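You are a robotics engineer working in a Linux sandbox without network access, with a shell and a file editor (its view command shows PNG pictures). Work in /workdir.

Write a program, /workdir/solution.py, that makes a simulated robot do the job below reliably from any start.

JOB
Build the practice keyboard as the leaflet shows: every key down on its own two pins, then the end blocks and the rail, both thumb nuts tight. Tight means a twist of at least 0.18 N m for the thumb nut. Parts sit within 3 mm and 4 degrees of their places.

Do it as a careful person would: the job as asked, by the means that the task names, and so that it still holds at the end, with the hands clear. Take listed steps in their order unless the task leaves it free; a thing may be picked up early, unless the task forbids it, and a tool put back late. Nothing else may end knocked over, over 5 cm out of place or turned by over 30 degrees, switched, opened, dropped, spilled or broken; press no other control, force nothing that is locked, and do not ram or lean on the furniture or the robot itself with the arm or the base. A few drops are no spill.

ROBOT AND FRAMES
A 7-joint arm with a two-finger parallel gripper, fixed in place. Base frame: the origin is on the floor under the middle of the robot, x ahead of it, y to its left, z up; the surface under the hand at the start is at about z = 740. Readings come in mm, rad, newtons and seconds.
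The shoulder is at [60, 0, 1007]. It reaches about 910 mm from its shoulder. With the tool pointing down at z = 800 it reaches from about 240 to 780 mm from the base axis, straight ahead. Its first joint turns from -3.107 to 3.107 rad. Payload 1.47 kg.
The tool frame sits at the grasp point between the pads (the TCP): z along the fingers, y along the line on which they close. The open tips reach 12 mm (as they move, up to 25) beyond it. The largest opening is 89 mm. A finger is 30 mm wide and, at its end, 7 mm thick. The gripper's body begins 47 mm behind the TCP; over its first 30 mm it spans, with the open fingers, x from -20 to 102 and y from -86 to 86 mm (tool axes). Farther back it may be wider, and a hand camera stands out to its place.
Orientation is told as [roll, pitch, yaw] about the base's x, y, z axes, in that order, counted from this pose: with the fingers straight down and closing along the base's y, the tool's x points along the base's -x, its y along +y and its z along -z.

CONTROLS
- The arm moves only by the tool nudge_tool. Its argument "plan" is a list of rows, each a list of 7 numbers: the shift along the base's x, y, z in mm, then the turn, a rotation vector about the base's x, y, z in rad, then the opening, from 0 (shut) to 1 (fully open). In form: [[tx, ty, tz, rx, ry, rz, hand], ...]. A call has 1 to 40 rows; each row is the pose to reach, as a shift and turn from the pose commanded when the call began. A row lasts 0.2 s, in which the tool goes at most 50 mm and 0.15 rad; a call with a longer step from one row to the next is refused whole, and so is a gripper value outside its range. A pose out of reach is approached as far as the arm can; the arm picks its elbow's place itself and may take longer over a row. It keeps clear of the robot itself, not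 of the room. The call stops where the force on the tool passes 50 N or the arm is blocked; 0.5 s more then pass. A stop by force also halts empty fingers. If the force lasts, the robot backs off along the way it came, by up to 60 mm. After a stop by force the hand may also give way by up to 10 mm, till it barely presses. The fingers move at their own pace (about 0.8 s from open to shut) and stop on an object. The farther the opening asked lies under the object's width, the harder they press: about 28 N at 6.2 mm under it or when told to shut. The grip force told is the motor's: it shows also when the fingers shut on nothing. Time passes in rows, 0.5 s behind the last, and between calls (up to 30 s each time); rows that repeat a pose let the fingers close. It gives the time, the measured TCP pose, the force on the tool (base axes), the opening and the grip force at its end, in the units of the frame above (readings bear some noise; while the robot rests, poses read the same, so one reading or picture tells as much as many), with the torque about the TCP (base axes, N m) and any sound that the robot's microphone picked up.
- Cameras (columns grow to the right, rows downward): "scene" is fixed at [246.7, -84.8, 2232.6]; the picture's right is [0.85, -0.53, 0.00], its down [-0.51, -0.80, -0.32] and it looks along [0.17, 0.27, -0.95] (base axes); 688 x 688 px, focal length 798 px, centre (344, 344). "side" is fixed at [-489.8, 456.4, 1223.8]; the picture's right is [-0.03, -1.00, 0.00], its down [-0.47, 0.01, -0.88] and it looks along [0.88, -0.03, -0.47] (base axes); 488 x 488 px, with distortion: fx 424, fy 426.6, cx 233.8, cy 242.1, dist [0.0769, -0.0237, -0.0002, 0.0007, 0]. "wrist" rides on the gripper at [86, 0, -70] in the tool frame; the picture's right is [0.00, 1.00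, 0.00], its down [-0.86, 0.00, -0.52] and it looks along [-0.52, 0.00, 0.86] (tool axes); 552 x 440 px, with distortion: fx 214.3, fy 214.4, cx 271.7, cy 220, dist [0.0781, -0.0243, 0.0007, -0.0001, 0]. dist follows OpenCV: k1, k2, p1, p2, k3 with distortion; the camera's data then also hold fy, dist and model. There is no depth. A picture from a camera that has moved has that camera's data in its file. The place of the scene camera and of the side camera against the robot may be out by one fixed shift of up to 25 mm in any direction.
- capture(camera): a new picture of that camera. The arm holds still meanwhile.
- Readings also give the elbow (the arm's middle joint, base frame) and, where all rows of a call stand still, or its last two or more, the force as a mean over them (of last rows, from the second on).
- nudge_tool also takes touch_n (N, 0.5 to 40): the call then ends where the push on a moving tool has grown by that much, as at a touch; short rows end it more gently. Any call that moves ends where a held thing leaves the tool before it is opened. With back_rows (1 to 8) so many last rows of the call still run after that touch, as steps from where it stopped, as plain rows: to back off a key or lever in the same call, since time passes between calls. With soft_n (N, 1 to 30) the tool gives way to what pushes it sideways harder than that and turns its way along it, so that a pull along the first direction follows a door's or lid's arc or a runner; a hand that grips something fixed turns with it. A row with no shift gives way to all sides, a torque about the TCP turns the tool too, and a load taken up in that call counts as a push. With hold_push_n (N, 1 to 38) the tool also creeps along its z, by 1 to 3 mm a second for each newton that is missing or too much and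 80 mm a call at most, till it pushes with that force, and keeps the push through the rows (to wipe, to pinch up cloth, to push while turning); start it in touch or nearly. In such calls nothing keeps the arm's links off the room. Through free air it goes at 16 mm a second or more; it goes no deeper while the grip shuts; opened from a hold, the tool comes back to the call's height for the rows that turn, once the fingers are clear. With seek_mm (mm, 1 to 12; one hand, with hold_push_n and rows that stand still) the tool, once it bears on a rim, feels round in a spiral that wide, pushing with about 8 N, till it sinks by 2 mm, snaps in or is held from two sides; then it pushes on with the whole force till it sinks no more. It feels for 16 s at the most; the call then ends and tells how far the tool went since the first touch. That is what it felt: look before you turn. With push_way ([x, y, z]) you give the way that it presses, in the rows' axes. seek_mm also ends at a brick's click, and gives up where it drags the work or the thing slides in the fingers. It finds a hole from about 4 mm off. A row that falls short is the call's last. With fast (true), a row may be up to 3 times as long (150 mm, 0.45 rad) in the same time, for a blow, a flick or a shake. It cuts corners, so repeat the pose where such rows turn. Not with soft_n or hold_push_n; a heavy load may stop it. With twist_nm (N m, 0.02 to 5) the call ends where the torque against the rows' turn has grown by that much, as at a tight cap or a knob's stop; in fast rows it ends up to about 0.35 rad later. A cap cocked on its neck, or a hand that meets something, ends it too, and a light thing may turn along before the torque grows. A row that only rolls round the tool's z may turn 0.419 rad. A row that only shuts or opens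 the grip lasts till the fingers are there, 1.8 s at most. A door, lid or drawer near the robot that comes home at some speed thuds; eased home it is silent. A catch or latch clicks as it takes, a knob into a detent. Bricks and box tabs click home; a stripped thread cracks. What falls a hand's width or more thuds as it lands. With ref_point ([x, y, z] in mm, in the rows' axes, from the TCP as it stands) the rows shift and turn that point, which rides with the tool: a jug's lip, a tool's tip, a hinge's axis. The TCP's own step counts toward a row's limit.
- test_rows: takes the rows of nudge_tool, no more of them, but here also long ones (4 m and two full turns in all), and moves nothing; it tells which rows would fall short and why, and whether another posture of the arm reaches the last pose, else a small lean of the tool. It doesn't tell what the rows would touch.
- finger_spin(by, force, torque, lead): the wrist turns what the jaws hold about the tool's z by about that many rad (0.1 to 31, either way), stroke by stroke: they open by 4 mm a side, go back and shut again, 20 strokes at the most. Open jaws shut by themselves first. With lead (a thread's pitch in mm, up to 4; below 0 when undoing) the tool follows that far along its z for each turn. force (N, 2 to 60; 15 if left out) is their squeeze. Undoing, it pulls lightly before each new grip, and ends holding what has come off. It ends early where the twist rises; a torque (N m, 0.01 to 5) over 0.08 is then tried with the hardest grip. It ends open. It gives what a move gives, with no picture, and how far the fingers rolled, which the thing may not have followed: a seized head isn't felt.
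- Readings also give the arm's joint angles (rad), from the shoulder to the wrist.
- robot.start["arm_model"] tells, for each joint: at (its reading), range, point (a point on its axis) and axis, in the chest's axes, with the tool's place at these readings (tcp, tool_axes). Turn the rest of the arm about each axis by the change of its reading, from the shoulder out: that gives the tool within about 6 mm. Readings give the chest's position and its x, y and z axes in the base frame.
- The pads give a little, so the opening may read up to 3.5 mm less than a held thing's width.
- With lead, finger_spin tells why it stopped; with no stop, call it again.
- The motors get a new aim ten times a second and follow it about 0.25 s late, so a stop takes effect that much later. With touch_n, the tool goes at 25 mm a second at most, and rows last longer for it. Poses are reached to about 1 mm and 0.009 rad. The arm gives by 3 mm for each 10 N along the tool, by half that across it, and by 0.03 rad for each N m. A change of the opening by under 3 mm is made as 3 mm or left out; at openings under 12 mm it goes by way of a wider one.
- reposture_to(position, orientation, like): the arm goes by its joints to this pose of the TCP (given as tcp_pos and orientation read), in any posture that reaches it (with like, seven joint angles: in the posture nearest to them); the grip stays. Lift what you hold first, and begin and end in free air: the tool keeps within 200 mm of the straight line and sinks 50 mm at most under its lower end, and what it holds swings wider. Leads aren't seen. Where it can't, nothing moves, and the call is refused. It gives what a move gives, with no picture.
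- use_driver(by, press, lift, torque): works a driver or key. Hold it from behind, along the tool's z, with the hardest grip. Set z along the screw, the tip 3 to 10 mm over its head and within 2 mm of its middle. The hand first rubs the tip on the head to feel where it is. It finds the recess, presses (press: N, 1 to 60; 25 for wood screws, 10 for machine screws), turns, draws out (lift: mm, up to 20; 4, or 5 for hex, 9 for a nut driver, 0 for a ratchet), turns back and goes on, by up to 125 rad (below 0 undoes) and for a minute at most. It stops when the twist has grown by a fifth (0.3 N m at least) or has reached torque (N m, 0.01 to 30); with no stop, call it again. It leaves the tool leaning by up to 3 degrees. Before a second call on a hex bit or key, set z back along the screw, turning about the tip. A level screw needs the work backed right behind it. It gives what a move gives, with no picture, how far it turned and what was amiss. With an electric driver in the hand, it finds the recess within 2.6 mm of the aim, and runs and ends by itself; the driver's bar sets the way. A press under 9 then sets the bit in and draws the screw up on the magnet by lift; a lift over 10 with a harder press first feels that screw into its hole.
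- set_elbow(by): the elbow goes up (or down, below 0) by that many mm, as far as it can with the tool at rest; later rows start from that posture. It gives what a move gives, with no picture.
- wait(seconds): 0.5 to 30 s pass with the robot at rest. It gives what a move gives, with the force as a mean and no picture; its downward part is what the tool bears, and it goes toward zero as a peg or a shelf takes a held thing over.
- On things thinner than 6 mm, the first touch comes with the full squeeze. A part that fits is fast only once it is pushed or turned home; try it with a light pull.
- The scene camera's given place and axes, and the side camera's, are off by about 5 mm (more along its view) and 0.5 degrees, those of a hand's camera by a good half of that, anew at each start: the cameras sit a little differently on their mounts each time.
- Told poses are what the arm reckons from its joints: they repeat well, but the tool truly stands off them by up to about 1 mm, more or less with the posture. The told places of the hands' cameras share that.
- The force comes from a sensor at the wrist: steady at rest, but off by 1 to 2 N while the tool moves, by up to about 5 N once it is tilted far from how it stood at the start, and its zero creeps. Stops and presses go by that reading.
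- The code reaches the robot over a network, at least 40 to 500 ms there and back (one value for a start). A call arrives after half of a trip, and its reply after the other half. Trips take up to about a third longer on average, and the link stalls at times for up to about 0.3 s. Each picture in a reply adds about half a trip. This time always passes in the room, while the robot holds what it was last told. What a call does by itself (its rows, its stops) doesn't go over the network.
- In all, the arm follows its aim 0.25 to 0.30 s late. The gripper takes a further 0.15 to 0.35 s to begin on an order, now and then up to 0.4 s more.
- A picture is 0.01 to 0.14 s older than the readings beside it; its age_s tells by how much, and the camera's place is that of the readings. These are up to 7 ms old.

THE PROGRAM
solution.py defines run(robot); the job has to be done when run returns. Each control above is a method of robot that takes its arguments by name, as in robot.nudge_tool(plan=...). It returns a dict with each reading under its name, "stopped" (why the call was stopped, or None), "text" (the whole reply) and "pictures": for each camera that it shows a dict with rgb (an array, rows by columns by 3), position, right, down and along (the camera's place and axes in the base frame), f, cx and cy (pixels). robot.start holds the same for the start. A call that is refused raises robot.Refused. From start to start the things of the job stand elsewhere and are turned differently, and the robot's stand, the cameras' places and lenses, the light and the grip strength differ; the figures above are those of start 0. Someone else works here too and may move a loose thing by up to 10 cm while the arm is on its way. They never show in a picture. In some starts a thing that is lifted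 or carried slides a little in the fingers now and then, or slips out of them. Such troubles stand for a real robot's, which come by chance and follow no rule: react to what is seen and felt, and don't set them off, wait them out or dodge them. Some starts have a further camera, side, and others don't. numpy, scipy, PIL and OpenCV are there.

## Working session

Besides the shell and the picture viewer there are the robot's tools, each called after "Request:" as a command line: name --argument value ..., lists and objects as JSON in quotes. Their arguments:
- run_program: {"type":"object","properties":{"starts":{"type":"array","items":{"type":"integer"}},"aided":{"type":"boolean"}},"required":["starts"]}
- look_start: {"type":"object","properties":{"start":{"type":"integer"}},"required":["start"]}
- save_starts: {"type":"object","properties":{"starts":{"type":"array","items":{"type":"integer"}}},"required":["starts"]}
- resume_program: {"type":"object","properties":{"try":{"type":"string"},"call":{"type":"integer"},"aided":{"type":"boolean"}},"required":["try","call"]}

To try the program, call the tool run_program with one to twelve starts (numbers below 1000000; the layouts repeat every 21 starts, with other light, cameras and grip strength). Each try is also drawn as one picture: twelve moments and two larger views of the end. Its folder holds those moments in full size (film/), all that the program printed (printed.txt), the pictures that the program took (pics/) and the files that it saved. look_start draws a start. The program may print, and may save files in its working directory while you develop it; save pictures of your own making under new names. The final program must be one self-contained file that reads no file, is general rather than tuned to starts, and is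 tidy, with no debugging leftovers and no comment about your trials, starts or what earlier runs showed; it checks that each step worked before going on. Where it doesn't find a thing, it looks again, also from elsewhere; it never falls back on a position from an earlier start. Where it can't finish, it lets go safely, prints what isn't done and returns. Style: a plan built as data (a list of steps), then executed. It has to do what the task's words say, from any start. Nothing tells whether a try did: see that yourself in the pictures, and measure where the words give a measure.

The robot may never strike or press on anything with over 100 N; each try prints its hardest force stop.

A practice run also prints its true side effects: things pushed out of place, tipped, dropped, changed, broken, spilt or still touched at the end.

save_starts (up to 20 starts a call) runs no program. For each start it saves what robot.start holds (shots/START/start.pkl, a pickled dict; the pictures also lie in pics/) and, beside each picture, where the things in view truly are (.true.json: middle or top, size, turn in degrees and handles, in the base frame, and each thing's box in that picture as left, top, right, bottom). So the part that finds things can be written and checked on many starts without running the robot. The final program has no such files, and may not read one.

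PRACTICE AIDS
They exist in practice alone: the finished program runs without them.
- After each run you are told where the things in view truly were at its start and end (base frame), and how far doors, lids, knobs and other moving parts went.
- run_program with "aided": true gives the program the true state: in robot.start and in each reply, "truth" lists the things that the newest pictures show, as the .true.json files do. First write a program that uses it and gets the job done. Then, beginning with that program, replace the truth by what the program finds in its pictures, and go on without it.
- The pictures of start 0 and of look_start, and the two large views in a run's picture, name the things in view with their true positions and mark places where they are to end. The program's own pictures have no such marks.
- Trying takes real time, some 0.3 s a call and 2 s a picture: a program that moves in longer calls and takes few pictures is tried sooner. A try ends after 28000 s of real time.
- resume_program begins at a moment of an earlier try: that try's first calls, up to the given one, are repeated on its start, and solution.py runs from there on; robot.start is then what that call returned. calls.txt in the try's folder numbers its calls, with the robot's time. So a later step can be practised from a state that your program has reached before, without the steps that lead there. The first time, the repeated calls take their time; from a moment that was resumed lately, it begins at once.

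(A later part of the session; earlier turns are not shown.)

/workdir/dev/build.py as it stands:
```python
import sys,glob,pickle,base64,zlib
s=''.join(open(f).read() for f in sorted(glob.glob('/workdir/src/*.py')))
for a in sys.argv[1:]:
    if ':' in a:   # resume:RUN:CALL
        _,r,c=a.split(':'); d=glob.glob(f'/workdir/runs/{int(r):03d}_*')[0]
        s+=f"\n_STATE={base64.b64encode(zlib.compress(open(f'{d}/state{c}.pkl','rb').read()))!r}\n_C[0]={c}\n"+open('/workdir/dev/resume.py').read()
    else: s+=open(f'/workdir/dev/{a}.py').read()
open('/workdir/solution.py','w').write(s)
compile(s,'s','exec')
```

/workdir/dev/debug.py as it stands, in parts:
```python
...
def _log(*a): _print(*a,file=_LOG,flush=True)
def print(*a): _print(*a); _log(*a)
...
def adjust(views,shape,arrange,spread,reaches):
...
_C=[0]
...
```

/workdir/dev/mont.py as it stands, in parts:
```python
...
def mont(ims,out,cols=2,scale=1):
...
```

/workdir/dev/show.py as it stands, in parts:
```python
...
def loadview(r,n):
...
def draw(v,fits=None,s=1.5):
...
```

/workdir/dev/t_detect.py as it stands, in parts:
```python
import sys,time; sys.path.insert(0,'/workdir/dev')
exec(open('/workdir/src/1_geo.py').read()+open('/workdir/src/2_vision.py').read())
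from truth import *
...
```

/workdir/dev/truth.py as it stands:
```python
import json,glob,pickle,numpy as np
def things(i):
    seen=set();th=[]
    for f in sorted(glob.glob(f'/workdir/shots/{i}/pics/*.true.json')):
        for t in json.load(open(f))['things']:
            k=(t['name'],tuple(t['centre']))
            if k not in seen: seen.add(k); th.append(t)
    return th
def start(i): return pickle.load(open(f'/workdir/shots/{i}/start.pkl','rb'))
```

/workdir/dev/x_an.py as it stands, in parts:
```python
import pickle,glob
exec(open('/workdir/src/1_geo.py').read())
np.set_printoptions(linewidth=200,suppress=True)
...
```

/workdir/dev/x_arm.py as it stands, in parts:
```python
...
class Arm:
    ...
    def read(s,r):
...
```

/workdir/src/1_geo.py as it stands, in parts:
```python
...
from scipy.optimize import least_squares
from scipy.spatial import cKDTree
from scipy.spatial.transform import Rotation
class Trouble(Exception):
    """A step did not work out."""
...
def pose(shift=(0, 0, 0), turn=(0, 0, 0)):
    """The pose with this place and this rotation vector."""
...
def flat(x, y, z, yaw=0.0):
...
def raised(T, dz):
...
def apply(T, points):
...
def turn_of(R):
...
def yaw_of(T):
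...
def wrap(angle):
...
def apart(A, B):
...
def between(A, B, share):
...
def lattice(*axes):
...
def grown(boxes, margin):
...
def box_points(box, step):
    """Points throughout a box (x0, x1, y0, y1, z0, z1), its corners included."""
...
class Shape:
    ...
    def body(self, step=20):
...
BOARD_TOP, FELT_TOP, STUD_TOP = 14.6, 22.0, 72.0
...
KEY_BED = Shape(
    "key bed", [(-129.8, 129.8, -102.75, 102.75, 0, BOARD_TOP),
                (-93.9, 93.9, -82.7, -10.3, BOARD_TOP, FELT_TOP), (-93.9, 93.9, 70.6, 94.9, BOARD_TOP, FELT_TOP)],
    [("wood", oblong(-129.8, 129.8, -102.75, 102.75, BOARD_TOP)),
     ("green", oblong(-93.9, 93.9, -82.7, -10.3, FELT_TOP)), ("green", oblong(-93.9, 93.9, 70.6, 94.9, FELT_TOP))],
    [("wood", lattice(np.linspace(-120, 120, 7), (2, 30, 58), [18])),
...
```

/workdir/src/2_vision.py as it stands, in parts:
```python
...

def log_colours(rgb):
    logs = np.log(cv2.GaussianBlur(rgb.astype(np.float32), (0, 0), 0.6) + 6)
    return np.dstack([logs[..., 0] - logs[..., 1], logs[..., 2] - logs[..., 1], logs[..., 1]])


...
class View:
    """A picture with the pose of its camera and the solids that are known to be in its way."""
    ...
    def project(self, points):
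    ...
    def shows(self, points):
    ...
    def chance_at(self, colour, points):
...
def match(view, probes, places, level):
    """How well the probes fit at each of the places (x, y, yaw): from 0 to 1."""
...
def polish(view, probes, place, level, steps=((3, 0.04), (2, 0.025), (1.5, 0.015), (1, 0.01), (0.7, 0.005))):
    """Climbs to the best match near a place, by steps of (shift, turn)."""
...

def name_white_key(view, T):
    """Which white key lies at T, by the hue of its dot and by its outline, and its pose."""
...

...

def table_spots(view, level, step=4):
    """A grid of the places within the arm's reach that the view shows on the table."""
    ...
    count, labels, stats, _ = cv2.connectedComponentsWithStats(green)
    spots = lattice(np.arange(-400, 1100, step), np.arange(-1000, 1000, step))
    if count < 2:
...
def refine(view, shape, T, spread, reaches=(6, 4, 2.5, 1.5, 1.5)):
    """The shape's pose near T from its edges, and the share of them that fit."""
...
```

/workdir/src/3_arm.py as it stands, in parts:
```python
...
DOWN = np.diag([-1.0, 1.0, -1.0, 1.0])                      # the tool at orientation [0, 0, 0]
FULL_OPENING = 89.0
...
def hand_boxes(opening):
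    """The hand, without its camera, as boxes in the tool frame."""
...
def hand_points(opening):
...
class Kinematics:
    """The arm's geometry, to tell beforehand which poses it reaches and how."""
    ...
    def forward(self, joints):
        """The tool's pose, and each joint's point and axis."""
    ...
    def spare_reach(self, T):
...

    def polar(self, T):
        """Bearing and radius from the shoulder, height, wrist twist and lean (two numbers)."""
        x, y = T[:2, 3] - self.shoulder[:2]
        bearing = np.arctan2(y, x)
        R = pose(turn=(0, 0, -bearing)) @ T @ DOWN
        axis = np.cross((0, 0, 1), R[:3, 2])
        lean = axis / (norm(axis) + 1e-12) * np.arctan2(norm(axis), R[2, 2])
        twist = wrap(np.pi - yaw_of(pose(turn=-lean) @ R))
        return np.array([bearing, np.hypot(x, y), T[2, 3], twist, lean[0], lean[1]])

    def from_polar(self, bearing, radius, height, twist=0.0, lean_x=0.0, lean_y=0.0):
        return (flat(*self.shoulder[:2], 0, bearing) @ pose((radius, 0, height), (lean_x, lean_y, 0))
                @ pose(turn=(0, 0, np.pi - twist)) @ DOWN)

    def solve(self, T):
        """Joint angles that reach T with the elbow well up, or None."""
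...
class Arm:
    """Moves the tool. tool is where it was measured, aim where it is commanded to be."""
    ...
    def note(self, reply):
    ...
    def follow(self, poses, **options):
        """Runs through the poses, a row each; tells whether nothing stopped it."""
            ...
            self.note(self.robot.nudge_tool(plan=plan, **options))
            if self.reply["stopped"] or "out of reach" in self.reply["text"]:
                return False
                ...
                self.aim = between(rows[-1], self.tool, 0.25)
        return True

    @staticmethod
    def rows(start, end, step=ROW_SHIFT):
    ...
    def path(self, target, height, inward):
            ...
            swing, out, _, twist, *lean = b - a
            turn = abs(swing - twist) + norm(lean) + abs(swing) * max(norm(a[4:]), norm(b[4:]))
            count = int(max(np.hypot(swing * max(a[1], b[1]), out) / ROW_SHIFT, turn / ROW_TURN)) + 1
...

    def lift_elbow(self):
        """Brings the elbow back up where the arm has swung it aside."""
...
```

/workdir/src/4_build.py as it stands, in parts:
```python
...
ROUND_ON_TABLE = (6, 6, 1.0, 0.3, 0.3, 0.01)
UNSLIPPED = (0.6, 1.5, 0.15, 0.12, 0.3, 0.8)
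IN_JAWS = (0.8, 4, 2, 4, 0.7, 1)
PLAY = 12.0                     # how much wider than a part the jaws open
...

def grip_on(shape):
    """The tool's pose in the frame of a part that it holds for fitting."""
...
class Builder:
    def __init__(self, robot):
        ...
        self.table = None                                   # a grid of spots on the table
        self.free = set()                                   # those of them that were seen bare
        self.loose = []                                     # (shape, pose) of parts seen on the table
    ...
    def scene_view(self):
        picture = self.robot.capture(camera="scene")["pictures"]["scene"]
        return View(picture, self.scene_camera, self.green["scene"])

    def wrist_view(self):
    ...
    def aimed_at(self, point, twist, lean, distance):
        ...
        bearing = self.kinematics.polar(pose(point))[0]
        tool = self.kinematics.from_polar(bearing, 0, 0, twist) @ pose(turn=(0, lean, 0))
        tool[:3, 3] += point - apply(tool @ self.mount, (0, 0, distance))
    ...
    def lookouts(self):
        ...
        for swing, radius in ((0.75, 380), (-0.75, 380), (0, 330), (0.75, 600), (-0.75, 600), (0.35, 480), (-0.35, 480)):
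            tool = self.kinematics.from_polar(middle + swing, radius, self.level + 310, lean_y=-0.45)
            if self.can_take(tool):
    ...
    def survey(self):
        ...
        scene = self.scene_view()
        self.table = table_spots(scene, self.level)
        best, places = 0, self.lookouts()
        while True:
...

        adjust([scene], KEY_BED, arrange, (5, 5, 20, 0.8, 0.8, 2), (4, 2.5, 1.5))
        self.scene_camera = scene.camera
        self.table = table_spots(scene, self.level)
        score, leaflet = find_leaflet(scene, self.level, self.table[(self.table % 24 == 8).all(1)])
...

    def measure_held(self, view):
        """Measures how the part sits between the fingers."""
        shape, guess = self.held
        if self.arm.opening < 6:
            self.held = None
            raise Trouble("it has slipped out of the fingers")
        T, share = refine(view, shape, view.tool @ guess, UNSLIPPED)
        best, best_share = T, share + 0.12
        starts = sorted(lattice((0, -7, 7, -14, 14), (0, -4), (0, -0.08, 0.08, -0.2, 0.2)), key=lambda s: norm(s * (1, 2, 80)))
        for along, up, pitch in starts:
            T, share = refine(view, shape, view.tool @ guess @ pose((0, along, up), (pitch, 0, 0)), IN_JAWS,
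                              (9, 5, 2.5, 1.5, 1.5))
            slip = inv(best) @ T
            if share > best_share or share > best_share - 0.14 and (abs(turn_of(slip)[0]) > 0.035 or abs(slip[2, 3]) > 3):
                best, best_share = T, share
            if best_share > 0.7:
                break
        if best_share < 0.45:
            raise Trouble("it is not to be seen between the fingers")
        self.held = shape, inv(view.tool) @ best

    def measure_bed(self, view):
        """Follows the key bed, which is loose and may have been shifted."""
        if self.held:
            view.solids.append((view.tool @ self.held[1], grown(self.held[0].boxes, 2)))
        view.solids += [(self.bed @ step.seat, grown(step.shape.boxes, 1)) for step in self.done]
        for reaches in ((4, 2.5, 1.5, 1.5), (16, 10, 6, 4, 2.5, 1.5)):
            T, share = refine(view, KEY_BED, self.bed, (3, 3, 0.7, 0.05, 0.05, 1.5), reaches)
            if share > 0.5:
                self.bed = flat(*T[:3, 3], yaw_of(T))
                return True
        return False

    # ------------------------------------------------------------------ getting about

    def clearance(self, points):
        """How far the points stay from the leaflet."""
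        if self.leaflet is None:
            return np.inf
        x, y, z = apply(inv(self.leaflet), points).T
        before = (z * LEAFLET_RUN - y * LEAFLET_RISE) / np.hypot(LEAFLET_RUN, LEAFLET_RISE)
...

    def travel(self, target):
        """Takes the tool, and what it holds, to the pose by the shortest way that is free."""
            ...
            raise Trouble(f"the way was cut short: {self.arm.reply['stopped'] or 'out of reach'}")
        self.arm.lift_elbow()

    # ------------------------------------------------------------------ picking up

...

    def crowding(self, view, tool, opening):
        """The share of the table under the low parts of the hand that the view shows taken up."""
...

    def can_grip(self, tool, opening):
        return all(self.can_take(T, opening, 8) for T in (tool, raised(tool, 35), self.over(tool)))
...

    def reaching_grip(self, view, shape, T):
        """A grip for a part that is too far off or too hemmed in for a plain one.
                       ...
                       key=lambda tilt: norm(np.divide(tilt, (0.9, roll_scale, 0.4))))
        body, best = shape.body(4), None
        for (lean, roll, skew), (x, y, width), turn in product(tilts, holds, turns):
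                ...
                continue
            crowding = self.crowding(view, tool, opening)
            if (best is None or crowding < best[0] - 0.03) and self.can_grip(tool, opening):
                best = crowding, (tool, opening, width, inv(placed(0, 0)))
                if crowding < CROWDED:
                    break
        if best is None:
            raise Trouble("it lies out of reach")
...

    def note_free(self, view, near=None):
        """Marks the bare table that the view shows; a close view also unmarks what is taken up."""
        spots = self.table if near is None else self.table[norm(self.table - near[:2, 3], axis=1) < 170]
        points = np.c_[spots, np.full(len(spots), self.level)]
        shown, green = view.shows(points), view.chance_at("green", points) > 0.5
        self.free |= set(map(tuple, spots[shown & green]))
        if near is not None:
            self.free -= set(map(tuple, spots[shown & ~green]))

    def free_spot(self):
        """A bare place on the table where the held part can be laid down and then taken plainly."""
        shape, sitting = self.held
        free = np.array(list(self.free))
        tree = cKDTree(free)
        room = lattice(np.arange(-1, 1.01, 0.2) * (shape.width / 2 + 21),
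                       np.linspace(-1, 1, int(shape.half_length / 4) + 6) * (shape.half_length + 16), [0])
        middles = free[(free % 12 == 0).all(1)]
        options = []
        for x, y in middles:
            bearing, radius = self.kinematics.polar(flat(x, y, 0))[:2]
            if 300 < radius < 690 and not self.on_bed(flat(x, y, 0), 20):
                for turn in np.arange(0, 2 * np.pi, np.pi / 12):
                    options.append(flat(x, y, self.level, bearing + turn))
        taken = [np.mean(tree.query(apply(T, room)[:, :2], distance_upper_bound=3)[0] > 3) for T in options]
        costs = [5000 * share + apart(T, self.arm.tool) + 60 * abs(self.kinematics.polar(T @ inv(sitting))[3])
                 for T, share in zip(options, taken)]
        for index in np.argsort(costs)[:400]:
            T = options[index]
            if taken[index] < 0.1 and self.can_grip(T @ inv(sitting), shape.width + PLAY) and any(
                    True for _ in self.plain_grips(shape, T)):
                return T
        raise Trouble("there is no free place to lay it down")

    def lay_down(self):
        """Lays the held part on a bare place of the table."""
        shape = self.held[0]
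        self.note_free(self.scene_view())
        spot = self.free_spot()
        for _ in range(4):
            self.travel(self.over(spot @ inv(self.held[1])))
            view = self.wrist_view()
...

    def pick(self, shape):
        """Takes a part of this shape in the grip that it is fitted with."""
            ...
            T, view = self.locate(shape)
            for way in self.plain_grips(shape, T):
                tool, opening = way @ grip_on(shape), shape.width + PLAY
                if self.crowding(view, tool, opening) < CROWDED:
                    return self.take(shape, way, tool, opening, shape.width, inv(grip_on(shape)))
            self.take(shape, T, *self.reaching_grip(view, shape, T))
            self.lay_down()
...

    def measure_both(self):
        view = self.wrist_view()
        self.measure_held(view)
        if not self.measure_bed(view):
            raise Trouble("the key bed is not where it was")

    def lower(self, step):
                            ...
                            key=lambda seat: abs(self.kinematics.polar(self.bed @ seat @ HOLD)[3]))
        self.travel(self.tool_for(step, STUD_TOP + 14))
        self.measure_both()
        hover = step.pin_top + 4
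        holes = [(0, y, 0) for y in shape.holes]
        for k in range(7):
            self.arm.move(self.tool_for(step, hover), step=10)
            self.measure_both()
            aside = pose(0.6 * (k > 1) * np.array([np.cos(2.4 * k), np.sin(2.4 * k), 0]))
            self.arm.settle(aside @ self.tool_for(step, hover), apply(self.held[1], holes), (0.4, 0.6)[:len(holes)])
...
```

```bash
cd /workdir; python3 - <<'EOF'
def sub(s,a,b,new):
    i=s.index(a); j=s.index(b,i) if b else len(s); return s[:i]+new+s[j:]
def rep(s,a,b):
    assert a in s,a; return s.replace(a,b)
p='/workdir/src/3_arm.py'; s=open(p).read()
s=sub(s,'            if self.reply["stopped"] or "out of reach"','        return True\n\n    @staticmethod','''            shift, turn = norm((self.tool - rows[-1])[:3, 3]), norm(turn_of(self.tool @ inv(rows[-1])))
            if self.reply["stopped"] or "out of reach" in self.reply["text"] and (shift > 3 or turn > 0.03):
                return False
            if shift < 2.5 and turn < 0.02:
                self.aim = between(rows[-1], self.tool, 0.25)
''')
s=sub(s,'    def lift_elbow',None,'''    def reposture(self, target, joints):
        orientation = Rotation.from_matrix((target @ DOWN)[:3, :3]).as_euler("xyz")
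        try:
            self.note(self.robot.reposture_to(position=target[:3, 3].tolist(), orientation=orientation.tolist(),
                                              like=joints.tolist()))
        except self.robot.Refused:
            pass

    def solids(self):
        """The arm and the hand as (pose, boxes), for what they hide."""
        points = np.vstack([self.kinematics.forward(self.joints)[1][[0, 1, 3, 5]], apply(self.tool, (0, 0, -100))])
        links = np.vstack([np.linspace(a, b, 6) for a, b in zip(points, points[1:])])
        return [(np.eye(4), [np.repeat(point, 2) + (-85, 85) * np.ones((3, 1)).repeat(2) for point in links]),
                (self.tool, hand_boxes(self.opening))]
''')
s=rep(s,"np.repeat(point, 2) + (-85, 85) * np.ones((3, 1)).repeat(2)","np.repeat(point, 2) + (-85, 85) * 3")
open(p,'w').write(s)

p='/workdir/src/2_vision.py'; s=open(p).read()
s=rep(s,'''def name_white_key''','''def search_bed(view, parts, level, spots):
    """The best match and pose of the key bed with these parts, as (shape, seat), on it."""
    faces = [(colour, apply(seat, corners)) for shape, seat in [(KEY_BED, np.eye(4)), *parts]
             for colour, corners in shape.faces if colour != "hole"]
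    groups = {}
    for x, y in lattice(np.arange(-122, 123, 6.1), np.arange(-95, 96, 9.5)):
        depths = [cv2.pointPolygonTest(corners[:, :2].astype(np.float32), (x, y), True) for _, corners in faces]
        over = [(corners[0, 2], depth, colour) for depth, (colour, corners) in zip(depths, faces) if depth > -2]
        z, depth, colour = max(over)
        if depth > 3:
            groups.setdefault((colour, y > 0), []).append((x, y, z))
    rim = np.vstack([lattice((-140, 140), np.linspace(-90, 90, 5), [BOARD_TOP]),
                     lattice(np.linspace(-110, 110, 5), (-113, 113), [BOARD_TOP])])
    chance = np.random.default_rng(0)
    probes = [(colour, chance.permutation(points)[:40]) for (colour, _), points in groups.items() if len(points) > 12]
    probes += [("green", chance.permutation(rim))] * 2
    rough = [(colour, points[:7]) for colour, points in probes[:-1]]
    places = np.vstack([np.c_[spots, np.full(len(spots), yaw)] for yaw in np.arange(0, 2 * np.pi, 0.09)])
    scores = np.concatenate([match(view, rough, chunk, level) for chunk in np.array_split(places, 70)])
    steps = ((5, 0.05), (3, 0.025), (2, 0.015), (1, 0.01))
    score, (x, y, yaw) = max((polish(view, probes, places[i], level, steps) for i in np.argsort(-scores)[:5]),
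                             key=lambda hit: hit[0])
    return score, flat(x, y, level, yaw)


def name_white_key''')
open(p,'w').write(s)

p='/workdir/src/4_build.py'; s=open(p).read()
s=rep(s,'''        return View(picture, self.scene_camera, self.green["scene"])
''','''        view = View(picture, self.scene_camera, self.green["scene"])
        view.solids += self.arm.solids()
        return view
''')
s=rep(s,"        self.table = table_spots(scene, self.level)\n        best, places","        self.table = table_spots(scene, self.level)\n        best, places")
s=rep(s,'''        adjust([scene], KEY_BED, arrange''','''        arm, scene.solids = scene.solids, []
        adjust([scene], KEY_BED, arrange''')
s=rep(s,'''        self.scene_camera = scene.camera
''','''        self.scene_camera, scene.solids = scene.camera, arm
''')
s=sub(s,'    def measure_held(self','    # ------------------------------------------------------------------ getting about','''    def measure_held(self, view):
        """Measures how the part sits between the fingers, where it may have slid."""
        shape, guess = self.held
        if self.arm.opening < 6:
            self.held = None
            raise Trouble("it has slipped out of the fingers")
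        starts = lattice((0, -8, 8, -16, 16), (0, -5), (0, -0.09, 0.09, -0.2, 0.2, -0.35, 0.35))
        seen, best = guess, 0
        for along, up, pitch in sorted(starts, key=lambda start: norm(start * (1, 2, 70))):
            slid = pose((along, 0, -up), (0, pitch, 0)) @ guess
            T, share = refine(view, shape, view.tool @ slid, IN_JAWS, (9, 5, 2.5, 1.5, 1.5))
            if share > best + 0.02:
                seen, best = inv(view.tool) @ T, share
            if best > 0.85:
                break
        if best < 0.5:
            raise Trouble("it is not to be seen between the fingers")
        slip = inv(guess) @ seen
        if abs(turn_of(slip)[0]) < 0.035 and abs(slip[2, 3]) < 3.2:
            # The grip tells height and pitch better than a picture does: only the hole's line of sight is taken.
            hole, eye, up = (0, shape.holes[0], shape.height), self.mount[:3, 3], guess[:3, 2]
            sight, seen = apply(seen, hole) - eye, guess @ flat(0, 0, 0, yaw_of(slip))
            expected = apply(seen, hole) - eye
            seen[:3, 3] += sight * (expected @ up) / (sight @ up) - expected
        self.held = shape, seen

    def measure_bed(self, view):
        """Follows the key bed, which is loose and may have been moved; tells whether the view shows it."""
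        if self.held:
            view.solids.append((view.tool @ self.held[1], grown(self.held[0].boxes, 2)))
        in_the_way, parts = view.solids, [(step.shape, step.seat) for step in self.done]

        def guesses():
            yield self.bed, (4, 2.5, 1.5, 1.5)
            yield self.bed, (14, 9, 6, 4, 2.5, 1.5)
            spots = self.bed[:2, 3] + lattice(*[np.arange(-150, 151, 7)] * 2)
            yield search_bed(view, parts, self.level, spots)[1], (10, 6, 4, 2.5, 1.5, 1.5)

        for guess, reaches in guesses():
            view.solids = in_the_way + [(guess @ seat, grown(shape.boxes, 1)) for shape, seat in parts]
            T, share = refine(view, KEY_BED, guess, (3, 3, 0.7, 0.05, 0.05, 1.5), reaches)
            if share > 0.6:
                self.bed = flat(*T[:3, 3], yaw_of(T))
                return True
        return False

    def find_bed(self):
        """Finds the key bed again, from farther off and from several sides."""
        for twist, lean in ((0, 0), (1.5, 0.2), (-1.5, 0.2), (2.6, 0), (0, 0.4)):
            aims = (self.aimed_at(self.bed[:3, 3], twist, lean, distance) for distance in (330, 290, 380))
            tool = next((aim for aim in aims if aim is not None), None)
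            if tool is not None:
                self.travel(tool)
                if self.measure_bed(self.wrist_view()):
                    return
        raise Trouble("the key bed is not to be seen")

''')
s=sub(s,'    def travel(self','    # ------------------------------------------------------------------ picking up','''    def carried_points(self):
        """Points of the hand and of what it holds, in the tool frame."""
        if not self.held:
            return hand_points(FULL_OPENING)
        return np.vstack([hand_points(self.arm.opening), apply(self.held[1], self.held[0].body())])

    def free_way(self, target):
        """The rows of the shortest way to the pose that is clear of the leaflet and high over the studs."""
        points, ends = self.carried_points(), (self.arm.aim, target)
        wanted = min(25, *(self.clearance(apply(T, points)) - 3 for T in ends))
        hanging = max(T[2, 3] - apply(T, points)[:, 2].min() for T in ends)
        height = self.level + max(TRAVEL_HEIGHT, STUD_TOP + 18 + hanging)
        for extra, inward in ((0, 0), (0, 40), (0, 100), (60, 0), (60, 100), (0, 200), (0, 400), (200, 0), (200, 200)):
            poses = self.arm.path(target, height + extra, inward)
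            if all(self.clearance(apply(T, points)) > wanted and self.kinematics.spare_reach(T) > 2 for T in poses):
                return poses
        raise Trouble("no free way was found")

    def straighten(self):
        """Brings the elbow back up where the arm has swung it far aside; tells whether it did."""
        points, joints = self.carried_points(), self.kinematics.solve(self.arm.aim)
        if joints is None or np.abs(joints - self.arm.joints)[[0, 2, 4]].max() < 0.8:
            return False
        station = self.kinematics.polar(self.arm.aim)
        for lift, radius in product((20, 60, 120, 200), (station[1], 420)):
            tool = self.kinematics.from_polar(station[0], radius, station[2] + lift, *station[3:])
            joints = self.kinematics.solve(tool)
            if joints is None:
                continue
            swept = np.vstack([apply(self.kinematics.forward(between_joints)[0], points)
                               for between_joints in np.linspace(self.arm.joints, joints, 12)])
            if swept[:, 2].min() > self.level + STUD_TOP + 10 and self.clearance(swept) > 15:
                self.arm.reposture(tool, joints)
                return True
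        return False

    def travel(self, target):
        """Takes the tool, and what it holds, to the pose."""
        for last in (False, False, True):
            arrived = self.arm.follow(self.free_way(target))
            if self.arm.reply["stopped"]:
                raise Trouble(f"the way was cut short: {self.arm.reply['stopped']}")
            if (last or not self.straighten()) and arrived:
                return
        raise Trouble("the arm does not get there")

''')
s=rep(s,"        self.arm.lift_elbow()\n","") if "        self.arm.lift_elbow()\n" in s else s
s=sub(s,'    def crowding(self','    def can_grip','''    def crowding(self, view, T):
        """Gives the function that tells how much of the table under the low parts of a hand near T is taken up."""
        spots = np.c_[T[:2, 3] + lattice(*[np.arange(-300, 301, 4)] * 2), np.full(151 ** 2, self.level)]
        table = Delaunay(spots[view.chance_at("green", spots) > 0.9, :2], qhull_options="QJ")

        def share(tool, opening):
            points = apply(tool, np.vstack([box_points(box, 6) for box in hand_boxes(opening + 3)[:6]]))
            points = points[points[:, 2] < self.level + 33]
            points[:, 2] = self.level
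            counted = view.shows(points) & (table.find_simplex(points[:, :2]) >= 0)
            return np.mean(counted * view.chance_at("not green", points))

        return share

''')
s=rep(s,'''        table = Delaunay(spots[view.chance_at("green", spots) > 0.9, :2], qhull_options="QJ")
''','''        green = spots[view.chance_at("green", spots) > 0.9, :2]
        table = Delaunay(cv2.convexHull(green.astype(np.float32))[:, 0])
''')
s=rep(s,"def reaching_grip(self, view, shape, T):","def reaching_grip(self, shape, T, crowding):")
s=rep(s,'''            crowding = self.crowding(view, tool, opening)
            if (best is None or crowding < best[0] - 0.03) and self.can_grip(tool, opening):
                best = crowding, (tool, opening, width, inv(placed(0, 0)))
                if crowding < CROWDED:
                    break
''','''            taken_up = crowding(tool, opening)
            if (best is None or taken_up < best[0] - 0.03) and self.can_grip(tool, opening):
                best = taken_up, (tool, opening, width, inv(placed(0, 0)))
            patience -= best is not None
            if best is not None and (best[0] < CROWDED or not patience):
                break
''')
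s=rep(s,"body, best = shape.body(4), None","body, best, patience = shape.body(4), None, 300")
s=rep(s,'''            for way in self.plain_grips(shape, T):
                tool, opening = way @ grip_on(shape), shape.width + PLAY
                if self.crowding(view, tool, opening) < CROWDED:''','''            crowding = self.crowding(view, T)
            for way in self.plain_grips(shape, T):
                tool, opening = way @ grip_on(shape), shape.width + PLAY
                if crowding(tool, opening) < CROWDED:''')
s=rep(s,"self.reaching_grip(view, shape, T)","self.reaching_grip(shape, T, crowding)")
s=sub(s,'    def note_free(self','    def pick(self','''    def note_free(self, view, near=None):
        """Notes which spots of the table the view shows bare and which taken up."""
        spots = self.table if near is None else self.table[norm(self.table - near[:2, 3], axis=1) < 170]
        points = np.c_[spots, np.full(len(spots), self.level)]
        shown = view.shows(points)
        self.free[cells(spots[shown])] = view.chance_at("green", points[shown]) > 0.5

    def free_spot(self):
        """A bare place on the table where the held part can be laid down and then taken plainly."""
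        shape, sitting = self.held
        free = self.free.copy()
        free[cells(apply(self.bed, box_points((-135, 135, -108, 108, 0, 0), 2))[:, :2])] = False
        room = cv2.distanceTransform(cv2.medianBlur(free.astype(np.uint8), 3), cv2.DIST_L2, 5) * GRID
        offsets = self.table - self.kinematics.shoulder[:2]
        middles = self.table[(norm(offsets, axis=1) > 330) & (norm(offsets, axis=1) < 680)
                             & (room[cells(self.table)] > shape.width / 2 + 12) & (self.table % (2 * GRID) == 0).all(1)]
        places = np.vstack([np.c_[middles, np.full(len(middles), yaw)] for yaw in np.arange(0, 2 * np.pi, np.pi / 18)])
        along = np.c_[-np.sin(places[:, 2]), np.cos(places[:, 2])]
        margin = np.min([room[cells(places[:, :2] + y * along)] for y in np.linspace(-1, 1, 13) * shape.half_length], axis=0)
        bearing = np.arctan2(*(places[:, :2] - self.kinematics.shoulder[:2]).T[::-1])
        twist = wrap(np.pi + bearing - places[:, 2] - yaw_of(inv(sitting) @ DOWN))
        costs = (25 * np.maximum(shape.width / 2 + 30 - margin, 0) + 70 * np.abs(twist)
                 + 0.6 * norm(places[:, :2] - self.arm.tool[:2, 3], axis=1))
        for index in np.argsort(costs)[:3000:3]:
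            T = flat(*places[index, :2], self.level, places[index, 2])
            if (margin[index] > shape.width / 2 + 12 and self.can_grip(T @ inv(sitting), shape.width + PLAY)
                    and next(self.plain_grips(shape, T), None) is not None):
                return T
        raise Trouble("there is no free place to lay it down")

    def lay_down(self):
        """Lays the held part on a bare place of the table."""
        shape = self.held[0]
        self.note_free(self.scene_view())
        spot = self.free_spot()
        for _ in range(8):
            self.travel(self.over(spot @ inv(self.held[1])))
            view = self.wrist_view()
            self.measure_held(view)
            view.solids.append((view.tool @ self.held[1], grown(shape.boxes, 5)))
            self.note_free(view, spot)
            planned, spot = spot, self.free_spot()
            if apart(spot, planned) > 40:
                continue
            tool = spot @ inv(self.held[1])
            self.travel(self.over(tool))
            self.arm.feel_to(raised(tool, 35), 4)
            if self.arm.reply["stopped"] is None:
                self.arm.feel_to(raised(tool, -1), 4, 3)
            if (self.arm.tool - tool)[2, 3] < 6:
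                self.arm.jaws(self.arm.opening + PLAY)
                self.held = None
                self.loose.insert(0, (shape, spot))
                self.arm.move(raised(self.arm.aim, 35), self.over(tool), step=15)
                return
            self.arm.move(raised(self.arm.aim, 35), self.over(tool), step=15)
            self.free[cells(apply(spot, shape.body(2))[:, :2])] = False
            spot = self.free_spot()
        raise Trouble("it can't be laid down")

''')
s=rep(s,"        self.free = set()                                   # those of them that were seen bare","        self.free = np.zeros((CELLS, CELLS), bool)          # where the table was seen bare")
s=rep(s,'''    def measure_both(self):
        view = self.wrist_view()
        self.measure_held(view)
        if not self.measure_bed(view):
            raise Trouble("the key bed is not where it was")
''','''    def hover(self, step, height):
        """Holds the part over its seat, and measures the part and the bed in one picture."""
        for _ in range(5):
            bed, target = self.bed, self.tool_for(step, height)
            if apart(target, self.arm.aim) > 8:
                self.travel(self.tool_for(step, STUD_TOP + 14))
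                target = self.arm.aim
            else:
                self.arm.move(target, step=10)
            view = self.wrist_view()
            self.measure_held(view)
            if not self.measure_bed(view):
                self.find_bed()
            elif self.held_height() < height + 8 and apart(self.tool_for(step, height), target) < 8:
                return
        raise Trouble("the key bed does not stay where it is")
''')
s=rep(s,"            bed, target = self.bed, self.tool_for(step, height)","            target = self.tool_for(step, height)")
s=rep(s,'''        self.travel(self.tool_for(step, STUD_TOP + 14))
        self.measure_both()
        hover''','''        hover''')
s=rep(s,'''            self.arm.move(self.tool_for(step, hover), step=10)
            self.measure_both()
''','''            self.hover(step, hover)
''')
s=rep(s,'''def grip_on(shape):''','''def cells(spots):
    """The index of the spots in a map of the table."""
    return tuple(np.clip(np.round(spots / GRID).astype(int) + CELLS // 2, 0, CELLS - 1).T)


def grip_on(shape):''')
s=rep(s,"UNSLIPPED = (0.6, 1.5, 0.15, 0.12, 0.3, 0.8)\n","")
open(p,'w').write(s)
p='/workdir/src/1_geo.py'; s=open(p).read()
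s=rep(s,"import cKDTree","import Delaunay"); open(p,'w').write(s)
p='/workdir/src/2_vision.py'; s=open(p).read()
s=rep(s,"def table_spots(view, level, step=4):","def table_spots(view, level):")
s=rep(s,"lattice(np.arange(-400, 1100, step), np.arange(-1000, 1000, step))","lattice(np.arange(-400, 1100, GRID), np.arange(-1000, 1000, GRID))")
s=rep(s,"\n\ndef log_colours","\nGRID, CELLS = 4, 600                # the table is mapped in so many cells of so many mm each way\n\n\ndef log_colours")
open(p,'w').write(s)
EOF
cat >> dev/debug.py <<'EOF'
_tr=Builder.travel
def _t2(self,target):
    c=_C[0]; _tr(self,target); q=self.kinematics.solve(self.arm.aim)
    _log('      travel',_C[0]-c,np.round(self.kinematics.polar(target),2).tolist(),'dq',None if q is None else np.round(self.arm.joints-q,1).tolist())
Builder.travel=_t2
_rp=Arm.reposture
def _r2(self,t,j): _log('      reposture',np.round(self.joints,1).tolist(),np.round(j,1).tolist()); _rp(self,t,j); _log('       ->',np.round(self.joints,1).tolist())
Arm.reposture=_r2
EOF
python3 - <<'EOF'
import sys,time; sys.path.insert(0,'/workdir/dev')
from show import *
for n in (23,20,19,25,13):
    v=loadview(10,n); t=time.time(); st=make_plan()[0]
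    sc,T=search_bed(v,[(st.shape,st.seat)],v.level,v.bed[:2,3]+lattice(*[np.arange(-150,151,7)]*2)); t=time.time()-t
    T2,sh=refine(v,KEY_BED,T,(3,3,.7,.05,.05,1.5),(10,6,4,2.5,1.5,1.5))
    print(n,round(sc,2),T[:2,3].round(),np.degrees(yaw_of(T)).round(1),T2[:2,3].round(1),np.degrees(yaw_of(T2)).round(1),round(sh,2),round(t,1))
v=loadview(10,18); print(refine(v,KEY_BED,v.bed,(3,3,.7,.05,.05,1.5))[1],refine(v,KEY_BED,flat(*T2[:3,3],0)@flat(0,0,0,yaw_of(T2)),(3,3,.7,.05,.05,1.5))[1])
v=loadview(10,14); print(refine(v,KEY_BED,v.bed,(3,3,.7,.05,.05,1.5))[1])
EOF
python3 dev/build.py debug
```

```text
23 0.72 [516.  23.] -83.0 [520.6  20.8] -82.9 0.91 0.4
20 0.66 [515.  20.] -78.6 [517.5  20.3] -82.8 0.61 0.4
19 0.76 [516.  18.] -80.2 [516.6  21.6] -82.6 0.74 0.4
25 0.5 [519.  78.] 146.3 [523.8  77.2] 147.4 0.22 0.4
13 0.87 [495.  18.] -90.7 [497.1  18.7] -92.5 0.93 0.4
0.203125 0.20207253886010362
0.8571428571428571
```

```bash
cd /workdir; python3 - <<'EOF'
import sys,time; sys.path.insert(0,'/workdir/dev')
from show import *
def wire(v,T,im,c):
    for col,f in KEY_BED.faces:
        P=np.vstack([np.linspace(a,b,12) for a,b in zip(f,np.roll(f,-1,0))]); cv2.polylines(im,[v.project(apply(T,P)).round().astype(np.int32)],True,c,1)
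ims=[]
for n in (15,16,18,19):
    v=loadview(10,n); im=draw(v,[],1); wire(v,v.bed,im,(255,255,0)); wire(v,flat(520.6,20.8,v.level,np.radians(-82.9)),im,(255,0,255)); ims.append(im)
mont(ims,'pics/m.png',2)
EOF
```

```text
(no output)
```

View /workdir/pics/m.png

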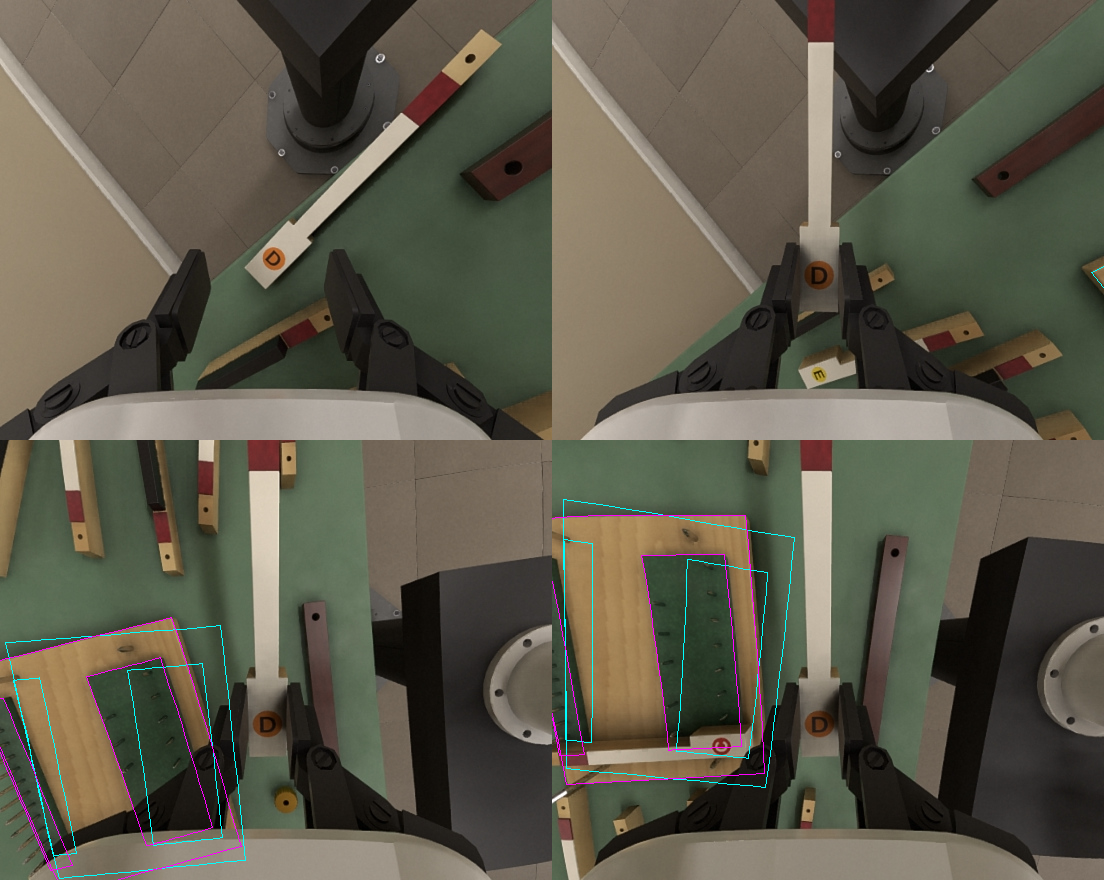

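```bash
cd /workdir; python3 - <<'EOF'
import sys,time; sys.path.insert(0,'/workdir/dev')
from show import *
from truth import *
K=Kinematics(start(16)); a,b=loadview(10,16).tool,loadview(10,18).tool
print(K.polar(a).round(2),K.polar(b).round(2),K.solve(a).round(2),K.solve(b).round(2))
open('dev/x_rep.py','w').write(f'''
def run(robot):
    Kinematics.__init__=lambda self,start: self.__dict__.update({{k:np.array(v) for k,v in {({k:np.array(v).tolist() for k,v in K.__dict__.items()})!r}.items()}})
    arm=Arm(robot); arm.hand=0.0; P=arm.path(np.array({b.tolist()}),875,0); print(len(P),arm.joints)
    for i in range(0,len(P),4):
        arm.follow(P[i:i+4]); print(arm.reply['clock'],arm.reply['tcp_pos'],apply(arm.tool,(165,0,20)).round(),arm.joints.round(1),arm.reply['elbow'])
    arm.note(robot.set_elbow(by=60.)); print(arm.reply['text'])
''')
EOF
python3 dev/build.py x_rep
```

```text
[-8.8000e-01  3.0937e+02  8.7530e+02  3.0400e+00 -3.1000e-01  3.8000e-01] [-1.5000e-01  2.9057e+02  8.7420e+02  1.5500e+00 -4.2000e-01 -1.0000e-02] [-0.85 -0.06  0.14  2.38 -0.24  1.26 -2.95] [ 0.12 -0.4   0.    2.74 -0.49  0.98  2.14]
```

Request:
resume_program --try "010_start16" --call 48

```text
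start 16: the program ran to its end; ended at 121 s after 11 calls; force stops 0; side effects: kb d1 is still touched; picture: runs/011_start16/film.png
truly, at the start (base frame, mm): key bed middle [496.0, 19.0, 776.0], turned -92.0 degrees; red dot piano key middle [409.0, 281.0, 750.0], turned 177.0 degrees; orange dot piano key middle [240.0, -169.0, 750.0], turned 6.0 degrees; yellow dot piano key middle [361.0, -290.0, 750.0], turned -12.0 degrees; green dot piano key middle [596.0, 269.0, 750.0], turned -176.0 degrees; blue dot piano key middle [284.0, 306.0, 750.0], turned -12.0 degrees; purple dot piano key middle [487.0, -282.0, 750.0], turned -6.0 degrees; pink dot piano key middle [470.0, 265.0, 750.0], turned -174.0 degrees; wide red dot piano key middle [437.0, -479.0, 750.0], turned 117.0 degrees; black piano key middle [354.0, 229.0, 755.0], turned 178.0 degrees; black piano key middle [534.0, 263.0, 755.0], turned -167.0 degrees; black piano key middle [298.0, -296.0, 755.0], turned -5.0 degrees; black piano key middle [567.0, -244.0, 755.0], turned -26.0 degrees; black piano key middle [423.0, -231.0, 755.0], turned -2.0 degrees; end block middle [538.0, 455.0, 755.0], turned 121.0 degrees; end block middle [609.0, -421.0, 755.0], turned -28.0 degrees
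truly, at the end (base frame, mm): key bed middle [520.0, 25.0, 776.0], turned -83.0 degrees; red dot piano key middle [510.0, 106.0, 772.0], turned -83.0 degrees; orange dot piano key middle [338.0, -114.0, 858.0], turned 173.0 degrees; yellow dot piano key middle [361.0, -290.0, 750.0], turned -12.0 degrees; green dot piano key middle [596.0, 269.0, 750.0], turned -176.0 degrees; blue dot piano key middle [284.0, 306.0, 750.0], turned -12.0 degrees; purple dot piano key middle [487.0, -282.0, 750.0], turned -6.0 degrees; pink dot piano key middle [470.0, 265.0, 750.0], turned -174.0 degrees; wide red dot piano key middle [437.0, -479.0, 750.0], turned 117.0 degrees; black piano key middle [354.0, 229.0, 755.0], turned 178.0 degrees; black piano key middle [534.0, 263.0, 755.0], turned -167.0 degrees; black piano key middle [298.0, -296.0, 755.0], turned -5.0 degrees; black piano key middle [567.0, -244.0, 755.0], turned -26.0 degrees; black piano key middle [423.0, -231.0, 755.0], turned -2.0 degrees; end block middle [538.0, 455.0, 755.0], turned 121.0 degrees; end block middle [609.0, -421.0, 755.0], turned -28.0 degrees
38 [ 1.682  0.087 -2.402  2.386 -0.195  1.251 -2.995]
107.3 [270.6, -224.4, 874.3] [198. -76. 894.] [ 1.8  0.1 -2.4  2.4 -0.2  1.2 -2.6] [95.1, 2.9, 1303.2]
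108.7 [286.3, -205.4, 874.2] [277. -41. 851.] [ 1.7  0.2 -2.3  2.5 -0.1  1.2 -2.1] [95.0, 27.0, 1301.0]
110.2 [300.4, -185.3, 874.5] [355. -42. 811.] [ 1.8  0.3 -2.2  2.5 -0.1  1.1 -1.6] [91.0, 59.0, 1297.1]
111.5 [309.2, -165.0, 876.2] [416. -69. 793.] [ 1.8  0.4 -2.2  2.5 -0.   1.1 -1.2] [87.9, 91.0, 1289.3]
112.9 [328.0, -139.8, 873.6] [ 474. -121.  796.] [ 1.7  0.5 -2.   2.6  0.1  1.  -0.7] [84.0, 138.0, 1270.1]
114.3 [332.2, -120.2, 874.4] [ 483. -169.  824.] [ 1.8  0.7 -2.   2.6  0.3  1.  -0.3] [72.2, 182.9, 1241.0]
115.7 [338.5, -96.1, 874.7] [ 463. -206.  865.] [ 1.8  0.9 -1.9  2.7  0.5  1.1  0.1] [52.0, 222.0, 1206.0]
117.1 [344.3, -72.1, 874.7] [ 414. -221.  902.] [ 1.9  1.1 -1.9  2.7  0.7  1.1  0.5] [31.0, 251.9, 1161.9]
118.5 [346.6, -49.1, 875.6] [ 345. -208.  924.] [ 2.   1.2 -1.9  2.7  0.8  1.2  0.9] [0.9, 272.0, 1113.9]
119.5 [347.0, -42.7, 874.2] [ 326. -200.  922.] [ 2.   1.3 -1.9  2.7  0.8  1.2  1.1] [-3.9, 273.9, 1104.1]
clock: 120.5
tcp_pos: [347.2, -43.0, 874.2]
orientation: [0.003, 0.422, 1.442]
ft_force: [-0.1, -0.3, -0.4]
ft_torque: [0.07, -0.01, 0.0]
gripper_width: 22.3
finger_force: 27.6
joint angles: [2.065, 1.066, -1.908, 2.721, 0.642, 1.063, 1.218]
elbow: [-14.1, 242.1, 1164.1]
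chest position: [-0.0, 0.2, 1007.0]
chest axes: [[1.0, 0.0, 0.0], [0.0, 1.0, 0.0], [0.0, 0.0, 1.0]]
```

```bash
cd /workdir; cat > dev/ed.py <<'EOF'
class F:
    def __init__(s,n): import glob; s.p=glob.glob(f'/workdir/src/{n}_*.py')[0]; s.s=open(s.p).read()
    def rep(s,a,b):
        assert a in s.s,a; s.s=s.s.replace(a,b); open(s.p,'w').write(s.s)
    def sub(s,a,b,new):
        i=s.s.index(a); j=s.s.index(b,i) if b else len(s.s); s.s=s.s[:i]+new+s.s[j:]; open(s.p,'w').write(s.s)
EOF
python3 - <<'EOF'
import sys; sys.path.insert(0,'/workdir/dev')
from ed import F
f=F(3)
f.sub('    def polar(self','    def solve(self','''    def polar(self, T):
        """Bearing and radius from the shoulder, height, wrist twist, and the lean about the tool's x and y."""
        x, y = T[:2, 3] - self.shoulder[:2]
        bearing = np.arctan2(y, x)
        R = T @ DOWN
        axis = np.cross(R[2, :3], (0, 0, 1))
        lean = axis / (norm(axis) + 1e-12) * np.arctan2(norm(axis), R[2, 2])
        twist = wrap(np.pi + bearing - yaw_of(R @ pose(turn=-lean)))
        return np.array([bearing, np.hypot(x, y), T[2, 3], twist, -lean[0], lean[1]])

    def from_polar(self, bearing, radius, height, twist=0.0, lean_x=0.0, lean_y=0.0):
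        return (flat(*self.shoulder[:2], 0, bearing) @ flat(radius, 0, height, np.pi - twist) @ DOWN
                @ pose(turn=(lean_x, lean_y, 0)))

''')
f.rep("turn = abs(swing - twist) + norm(lean) + abs(swing) * max(norm(a[4:]), norm(b[4:]))","turn = abs(swing - twist) + norm(lean)")
f=F(4)
f.rep("lean_y=-0.45","lean_y=0.45")
f.rep("self.kinematics.from_polar(bearing, 0, 0, twist) @ pose(turn=(0, lean, 0))","self.kinematics.from_polar(bearing, 0, 0, twist, 0, lean)")
f.rep("hanging = max(T[2, 3] - apply(T, points)[:, 2].min() for T in ends)","hanging = max(T[2, 3] - apply(T, points)[:, 2].min() for T in self.arm.path(target, 0, 0))")
EOF
python3 - <<'EOF'
import sys,time; sys.path.insert(0,'/workdir/dev')
from show import *
from truth import *
K=Kinematics(start(16)); p=np.array([.3,500,900,1.2,.2,.5]); print(K.polar(K.from_polar(*p)), K.from_polar(0,500,900,0,0,.45)[:3,2])
EOF
python3 dev/build.py debug
```

```text
[3.0e-01 5.0e+02 9.0e+02 1.2e+00 2.0e-01 5.0e-01] [ 4.34965534e-01 -5.32679149e-17 -9.00447102e-01]
```

Request:
run_program --starts '[16]'

```text
start 16: the program ran to its end; ended at 1151 s after 748 calls; force stops 0; side effects: none; picture: runs/012_start16/film.png
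truly, at the start (base frame, mm): key bed middle [496.0, 19.0, 776.0], turned -92.0 degrees; red dot piano key middle [409.0, 281.0, 750.0], turned 177.0 degrees; orange dot piano key middle [240.0, -169.0, 750.0], turned 6.0 degrees; yellow dot piano key middle [361.0, -290.0, 750.0], turned -12.0 degrees; green dot piano key middle [596.0, 269.0, 750.0], turned -176.0 degrees; blue dot piano key middle [284.0, 306.0, 750.0], turned -12.0 degrees; purple dot piano key middle [487.0, -282.0, 750.0], turned -6.0 degrees; pink dot piano key middle [470.0, 265.0, 750.0], turned -174.0 degrees; wide red dot piano key middle [437.0, -479.0, 750.0], turned 117.0 degrees; black piano key middle [354.0, 229.0, 755.0], turned 178.0 degrees; black piano key middle [534.0, 263.0, 755.0], turned -167.0 degrees; black piano key middle [298.0, -296.0, 755.0], turned -5.0 degrees; black piano key middle [567.0, -244.0, 755.0], turned -26.0 degrees; black piano key middle [423.0, -231.0, 755.0], turned -2.0 degrees; end block middle [538.0, 455.0, 755.0], turned 121.0 degrees; end block middle [609.0, -421.0, 755.0], turned -28.0 degrees
truly, at the end (base frame, mm): key bed middle [497.0, 19.0, 776.0], turned -93.0 degrees; red dot piano key middle [501.0, 102.0, 772.0], turned -93.0 degrees; orange dot piano key middle [500.0, 78.0, 772.0], turned -93.0 degrees; yellow dot piano key middle [499.0, 54.0, 772.0], turned -93.0 degrees; green dot piano key middle [498.0, 31.0, 772.0], turned -93.0 degrees; blue dot piano key middle [497.0, 7.0, 772.0], turned -93.0 degrees; purple dot piano key middle [496.0, -16.0, 772.0], turned -93.0 degrees; pink dot piano key middle [495.0, -40.0, 772.0], turned -92.0 degrees; wide red dot piano key middle [494.0, -63.0, 772.0], turned -92.0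 degrees; black piano key middle [521.0, -32.0, 777.0], turned -92.0 degrees; black piano key middle [527.0, 91.0, 777.0], turned -93.0 degrees; black piano key middle [522.0, -6.0, 777.0], turned -93.0 degrees; black piano key middle [524.0, 21.0, 777.0], turned -93.0 degrees; black piano key middle [526.0, 62.0, 777.0], turned -93.0 degrees; end block middle [501.0, 129.0, 770.0], turned -93.0 degrees; end block middle [492.0, -91.0, 770.0], turned -92.0 degrees
y F reached 29.9 of 29.7
   seated [0.3 0.2 1.4] [0.45 0.04 0.09] 0.97
key F proud 0.5
key G reached 23.0 of 23.0
   seated [-0.1 -0.1  1.2] [0.23 0.   0.2 ] 1.0
key G proud 0.8
key A reached 22.6 of 23.0
   seated [-0.1  0.2  1.1] [ 0.48 -0.03 -0.18] 1.0
key A proud 0.9
key B reached 23.6 of 23.0
   seated [0.1 0.1 1.7] [ 0.8  -0.02  0.11] 0.99
key B proud 0.8
key high C reached 30.8 of 30.6
   seated [-0.6 -0.1  0.9] [ 0.33 -0.03  0.18] 1.0
key high C proud 0.3
key C sharp reached 34.1 of 31.2
   seated [-0.5  0.7  1.6] [ 1.61 -0.36 -0.37] 0.82
key C sharp proud 0.1
key D sharp reached 30.1 of 31.0
   seated [0.1 0.7 1.7] [ 1.32  0.18 -0.03] 0.69
key D sharp proud 0.4
key F sharp reached 29.8 of 30.0
   seated [-0.9 -0.2  5.8] [-1.36 -0.09 -1.07] 0.81
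key F sharp proud 0.8
key G sharp reached 30.6 of 30.6
   seated [1.5 0.8 3. ] [1.82 0.22 1.21] 0.7
key G sharp proud 0.4
key A sharp reached 40.5 of 33.0
key A sharp reached 42.4 of 33.0
key A sharp reached 40.5 of 32.0
key A sharp reached 36.4 of 34.0
   seated [ 0.2 -0.5  2.2] [1.04 0.29 0.55] 0.7
key A sharp proud 0.9
left end block reached 70.1 of 21.6
left end block reached 70.2 of 21.6
left end block reached 70.7 of 21.6
left end block reached 69.5 of 21.6
left end block reached 68.8 of 21.6
left end block reached 69.7 of 21.6
left end block reached 69.8 of 21.6
left end block: it does not go on to its pins
left end block reached 70.1 of 21.2
left end block reached 70.1 of 21.2
left end block reached 70.7 of 21.2
left end block reached 69.3 of 21.2
left end block reached 69.1 of 21.2
left end block reached 70.9 of 21.2
left end block reached 69.0 of 21.2
left end block: it does not go on to its pins
left end block reached 69.9 of 21.6
left end block reached 69.5 of 21.6
left end block reached 71.3 of 21.6
left end block reached 70.6 of 21.6
left end block reached 69.4 of 21.6
left end block reached 70.4 of 21.6
left end block reached 22.7 of 22.0
   seated [0.6 0.5 6.3] [ 3.4  -0.06  0.21] 0.78
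left end block proud 1.6
left end block proud 1.5
right end block reached 69.7 of 21.7
right end block reached 69.7 of 21.7
right end block reached 70.5 of 21.7
right end block reached 71.2 of 21.7
right end block reached 22.9 of 22.4
   seated [-1.   0.9  5.2] [ 2.96 -0.06 -0.16] 0.75
right end block proud 1.6
right end block proud 1.5
rail: the key bed does not stay where it is
rail: the key bed does not stay where it is
rail: the key bed does not stay where it is
rail: the key bed does not stay where it is
```

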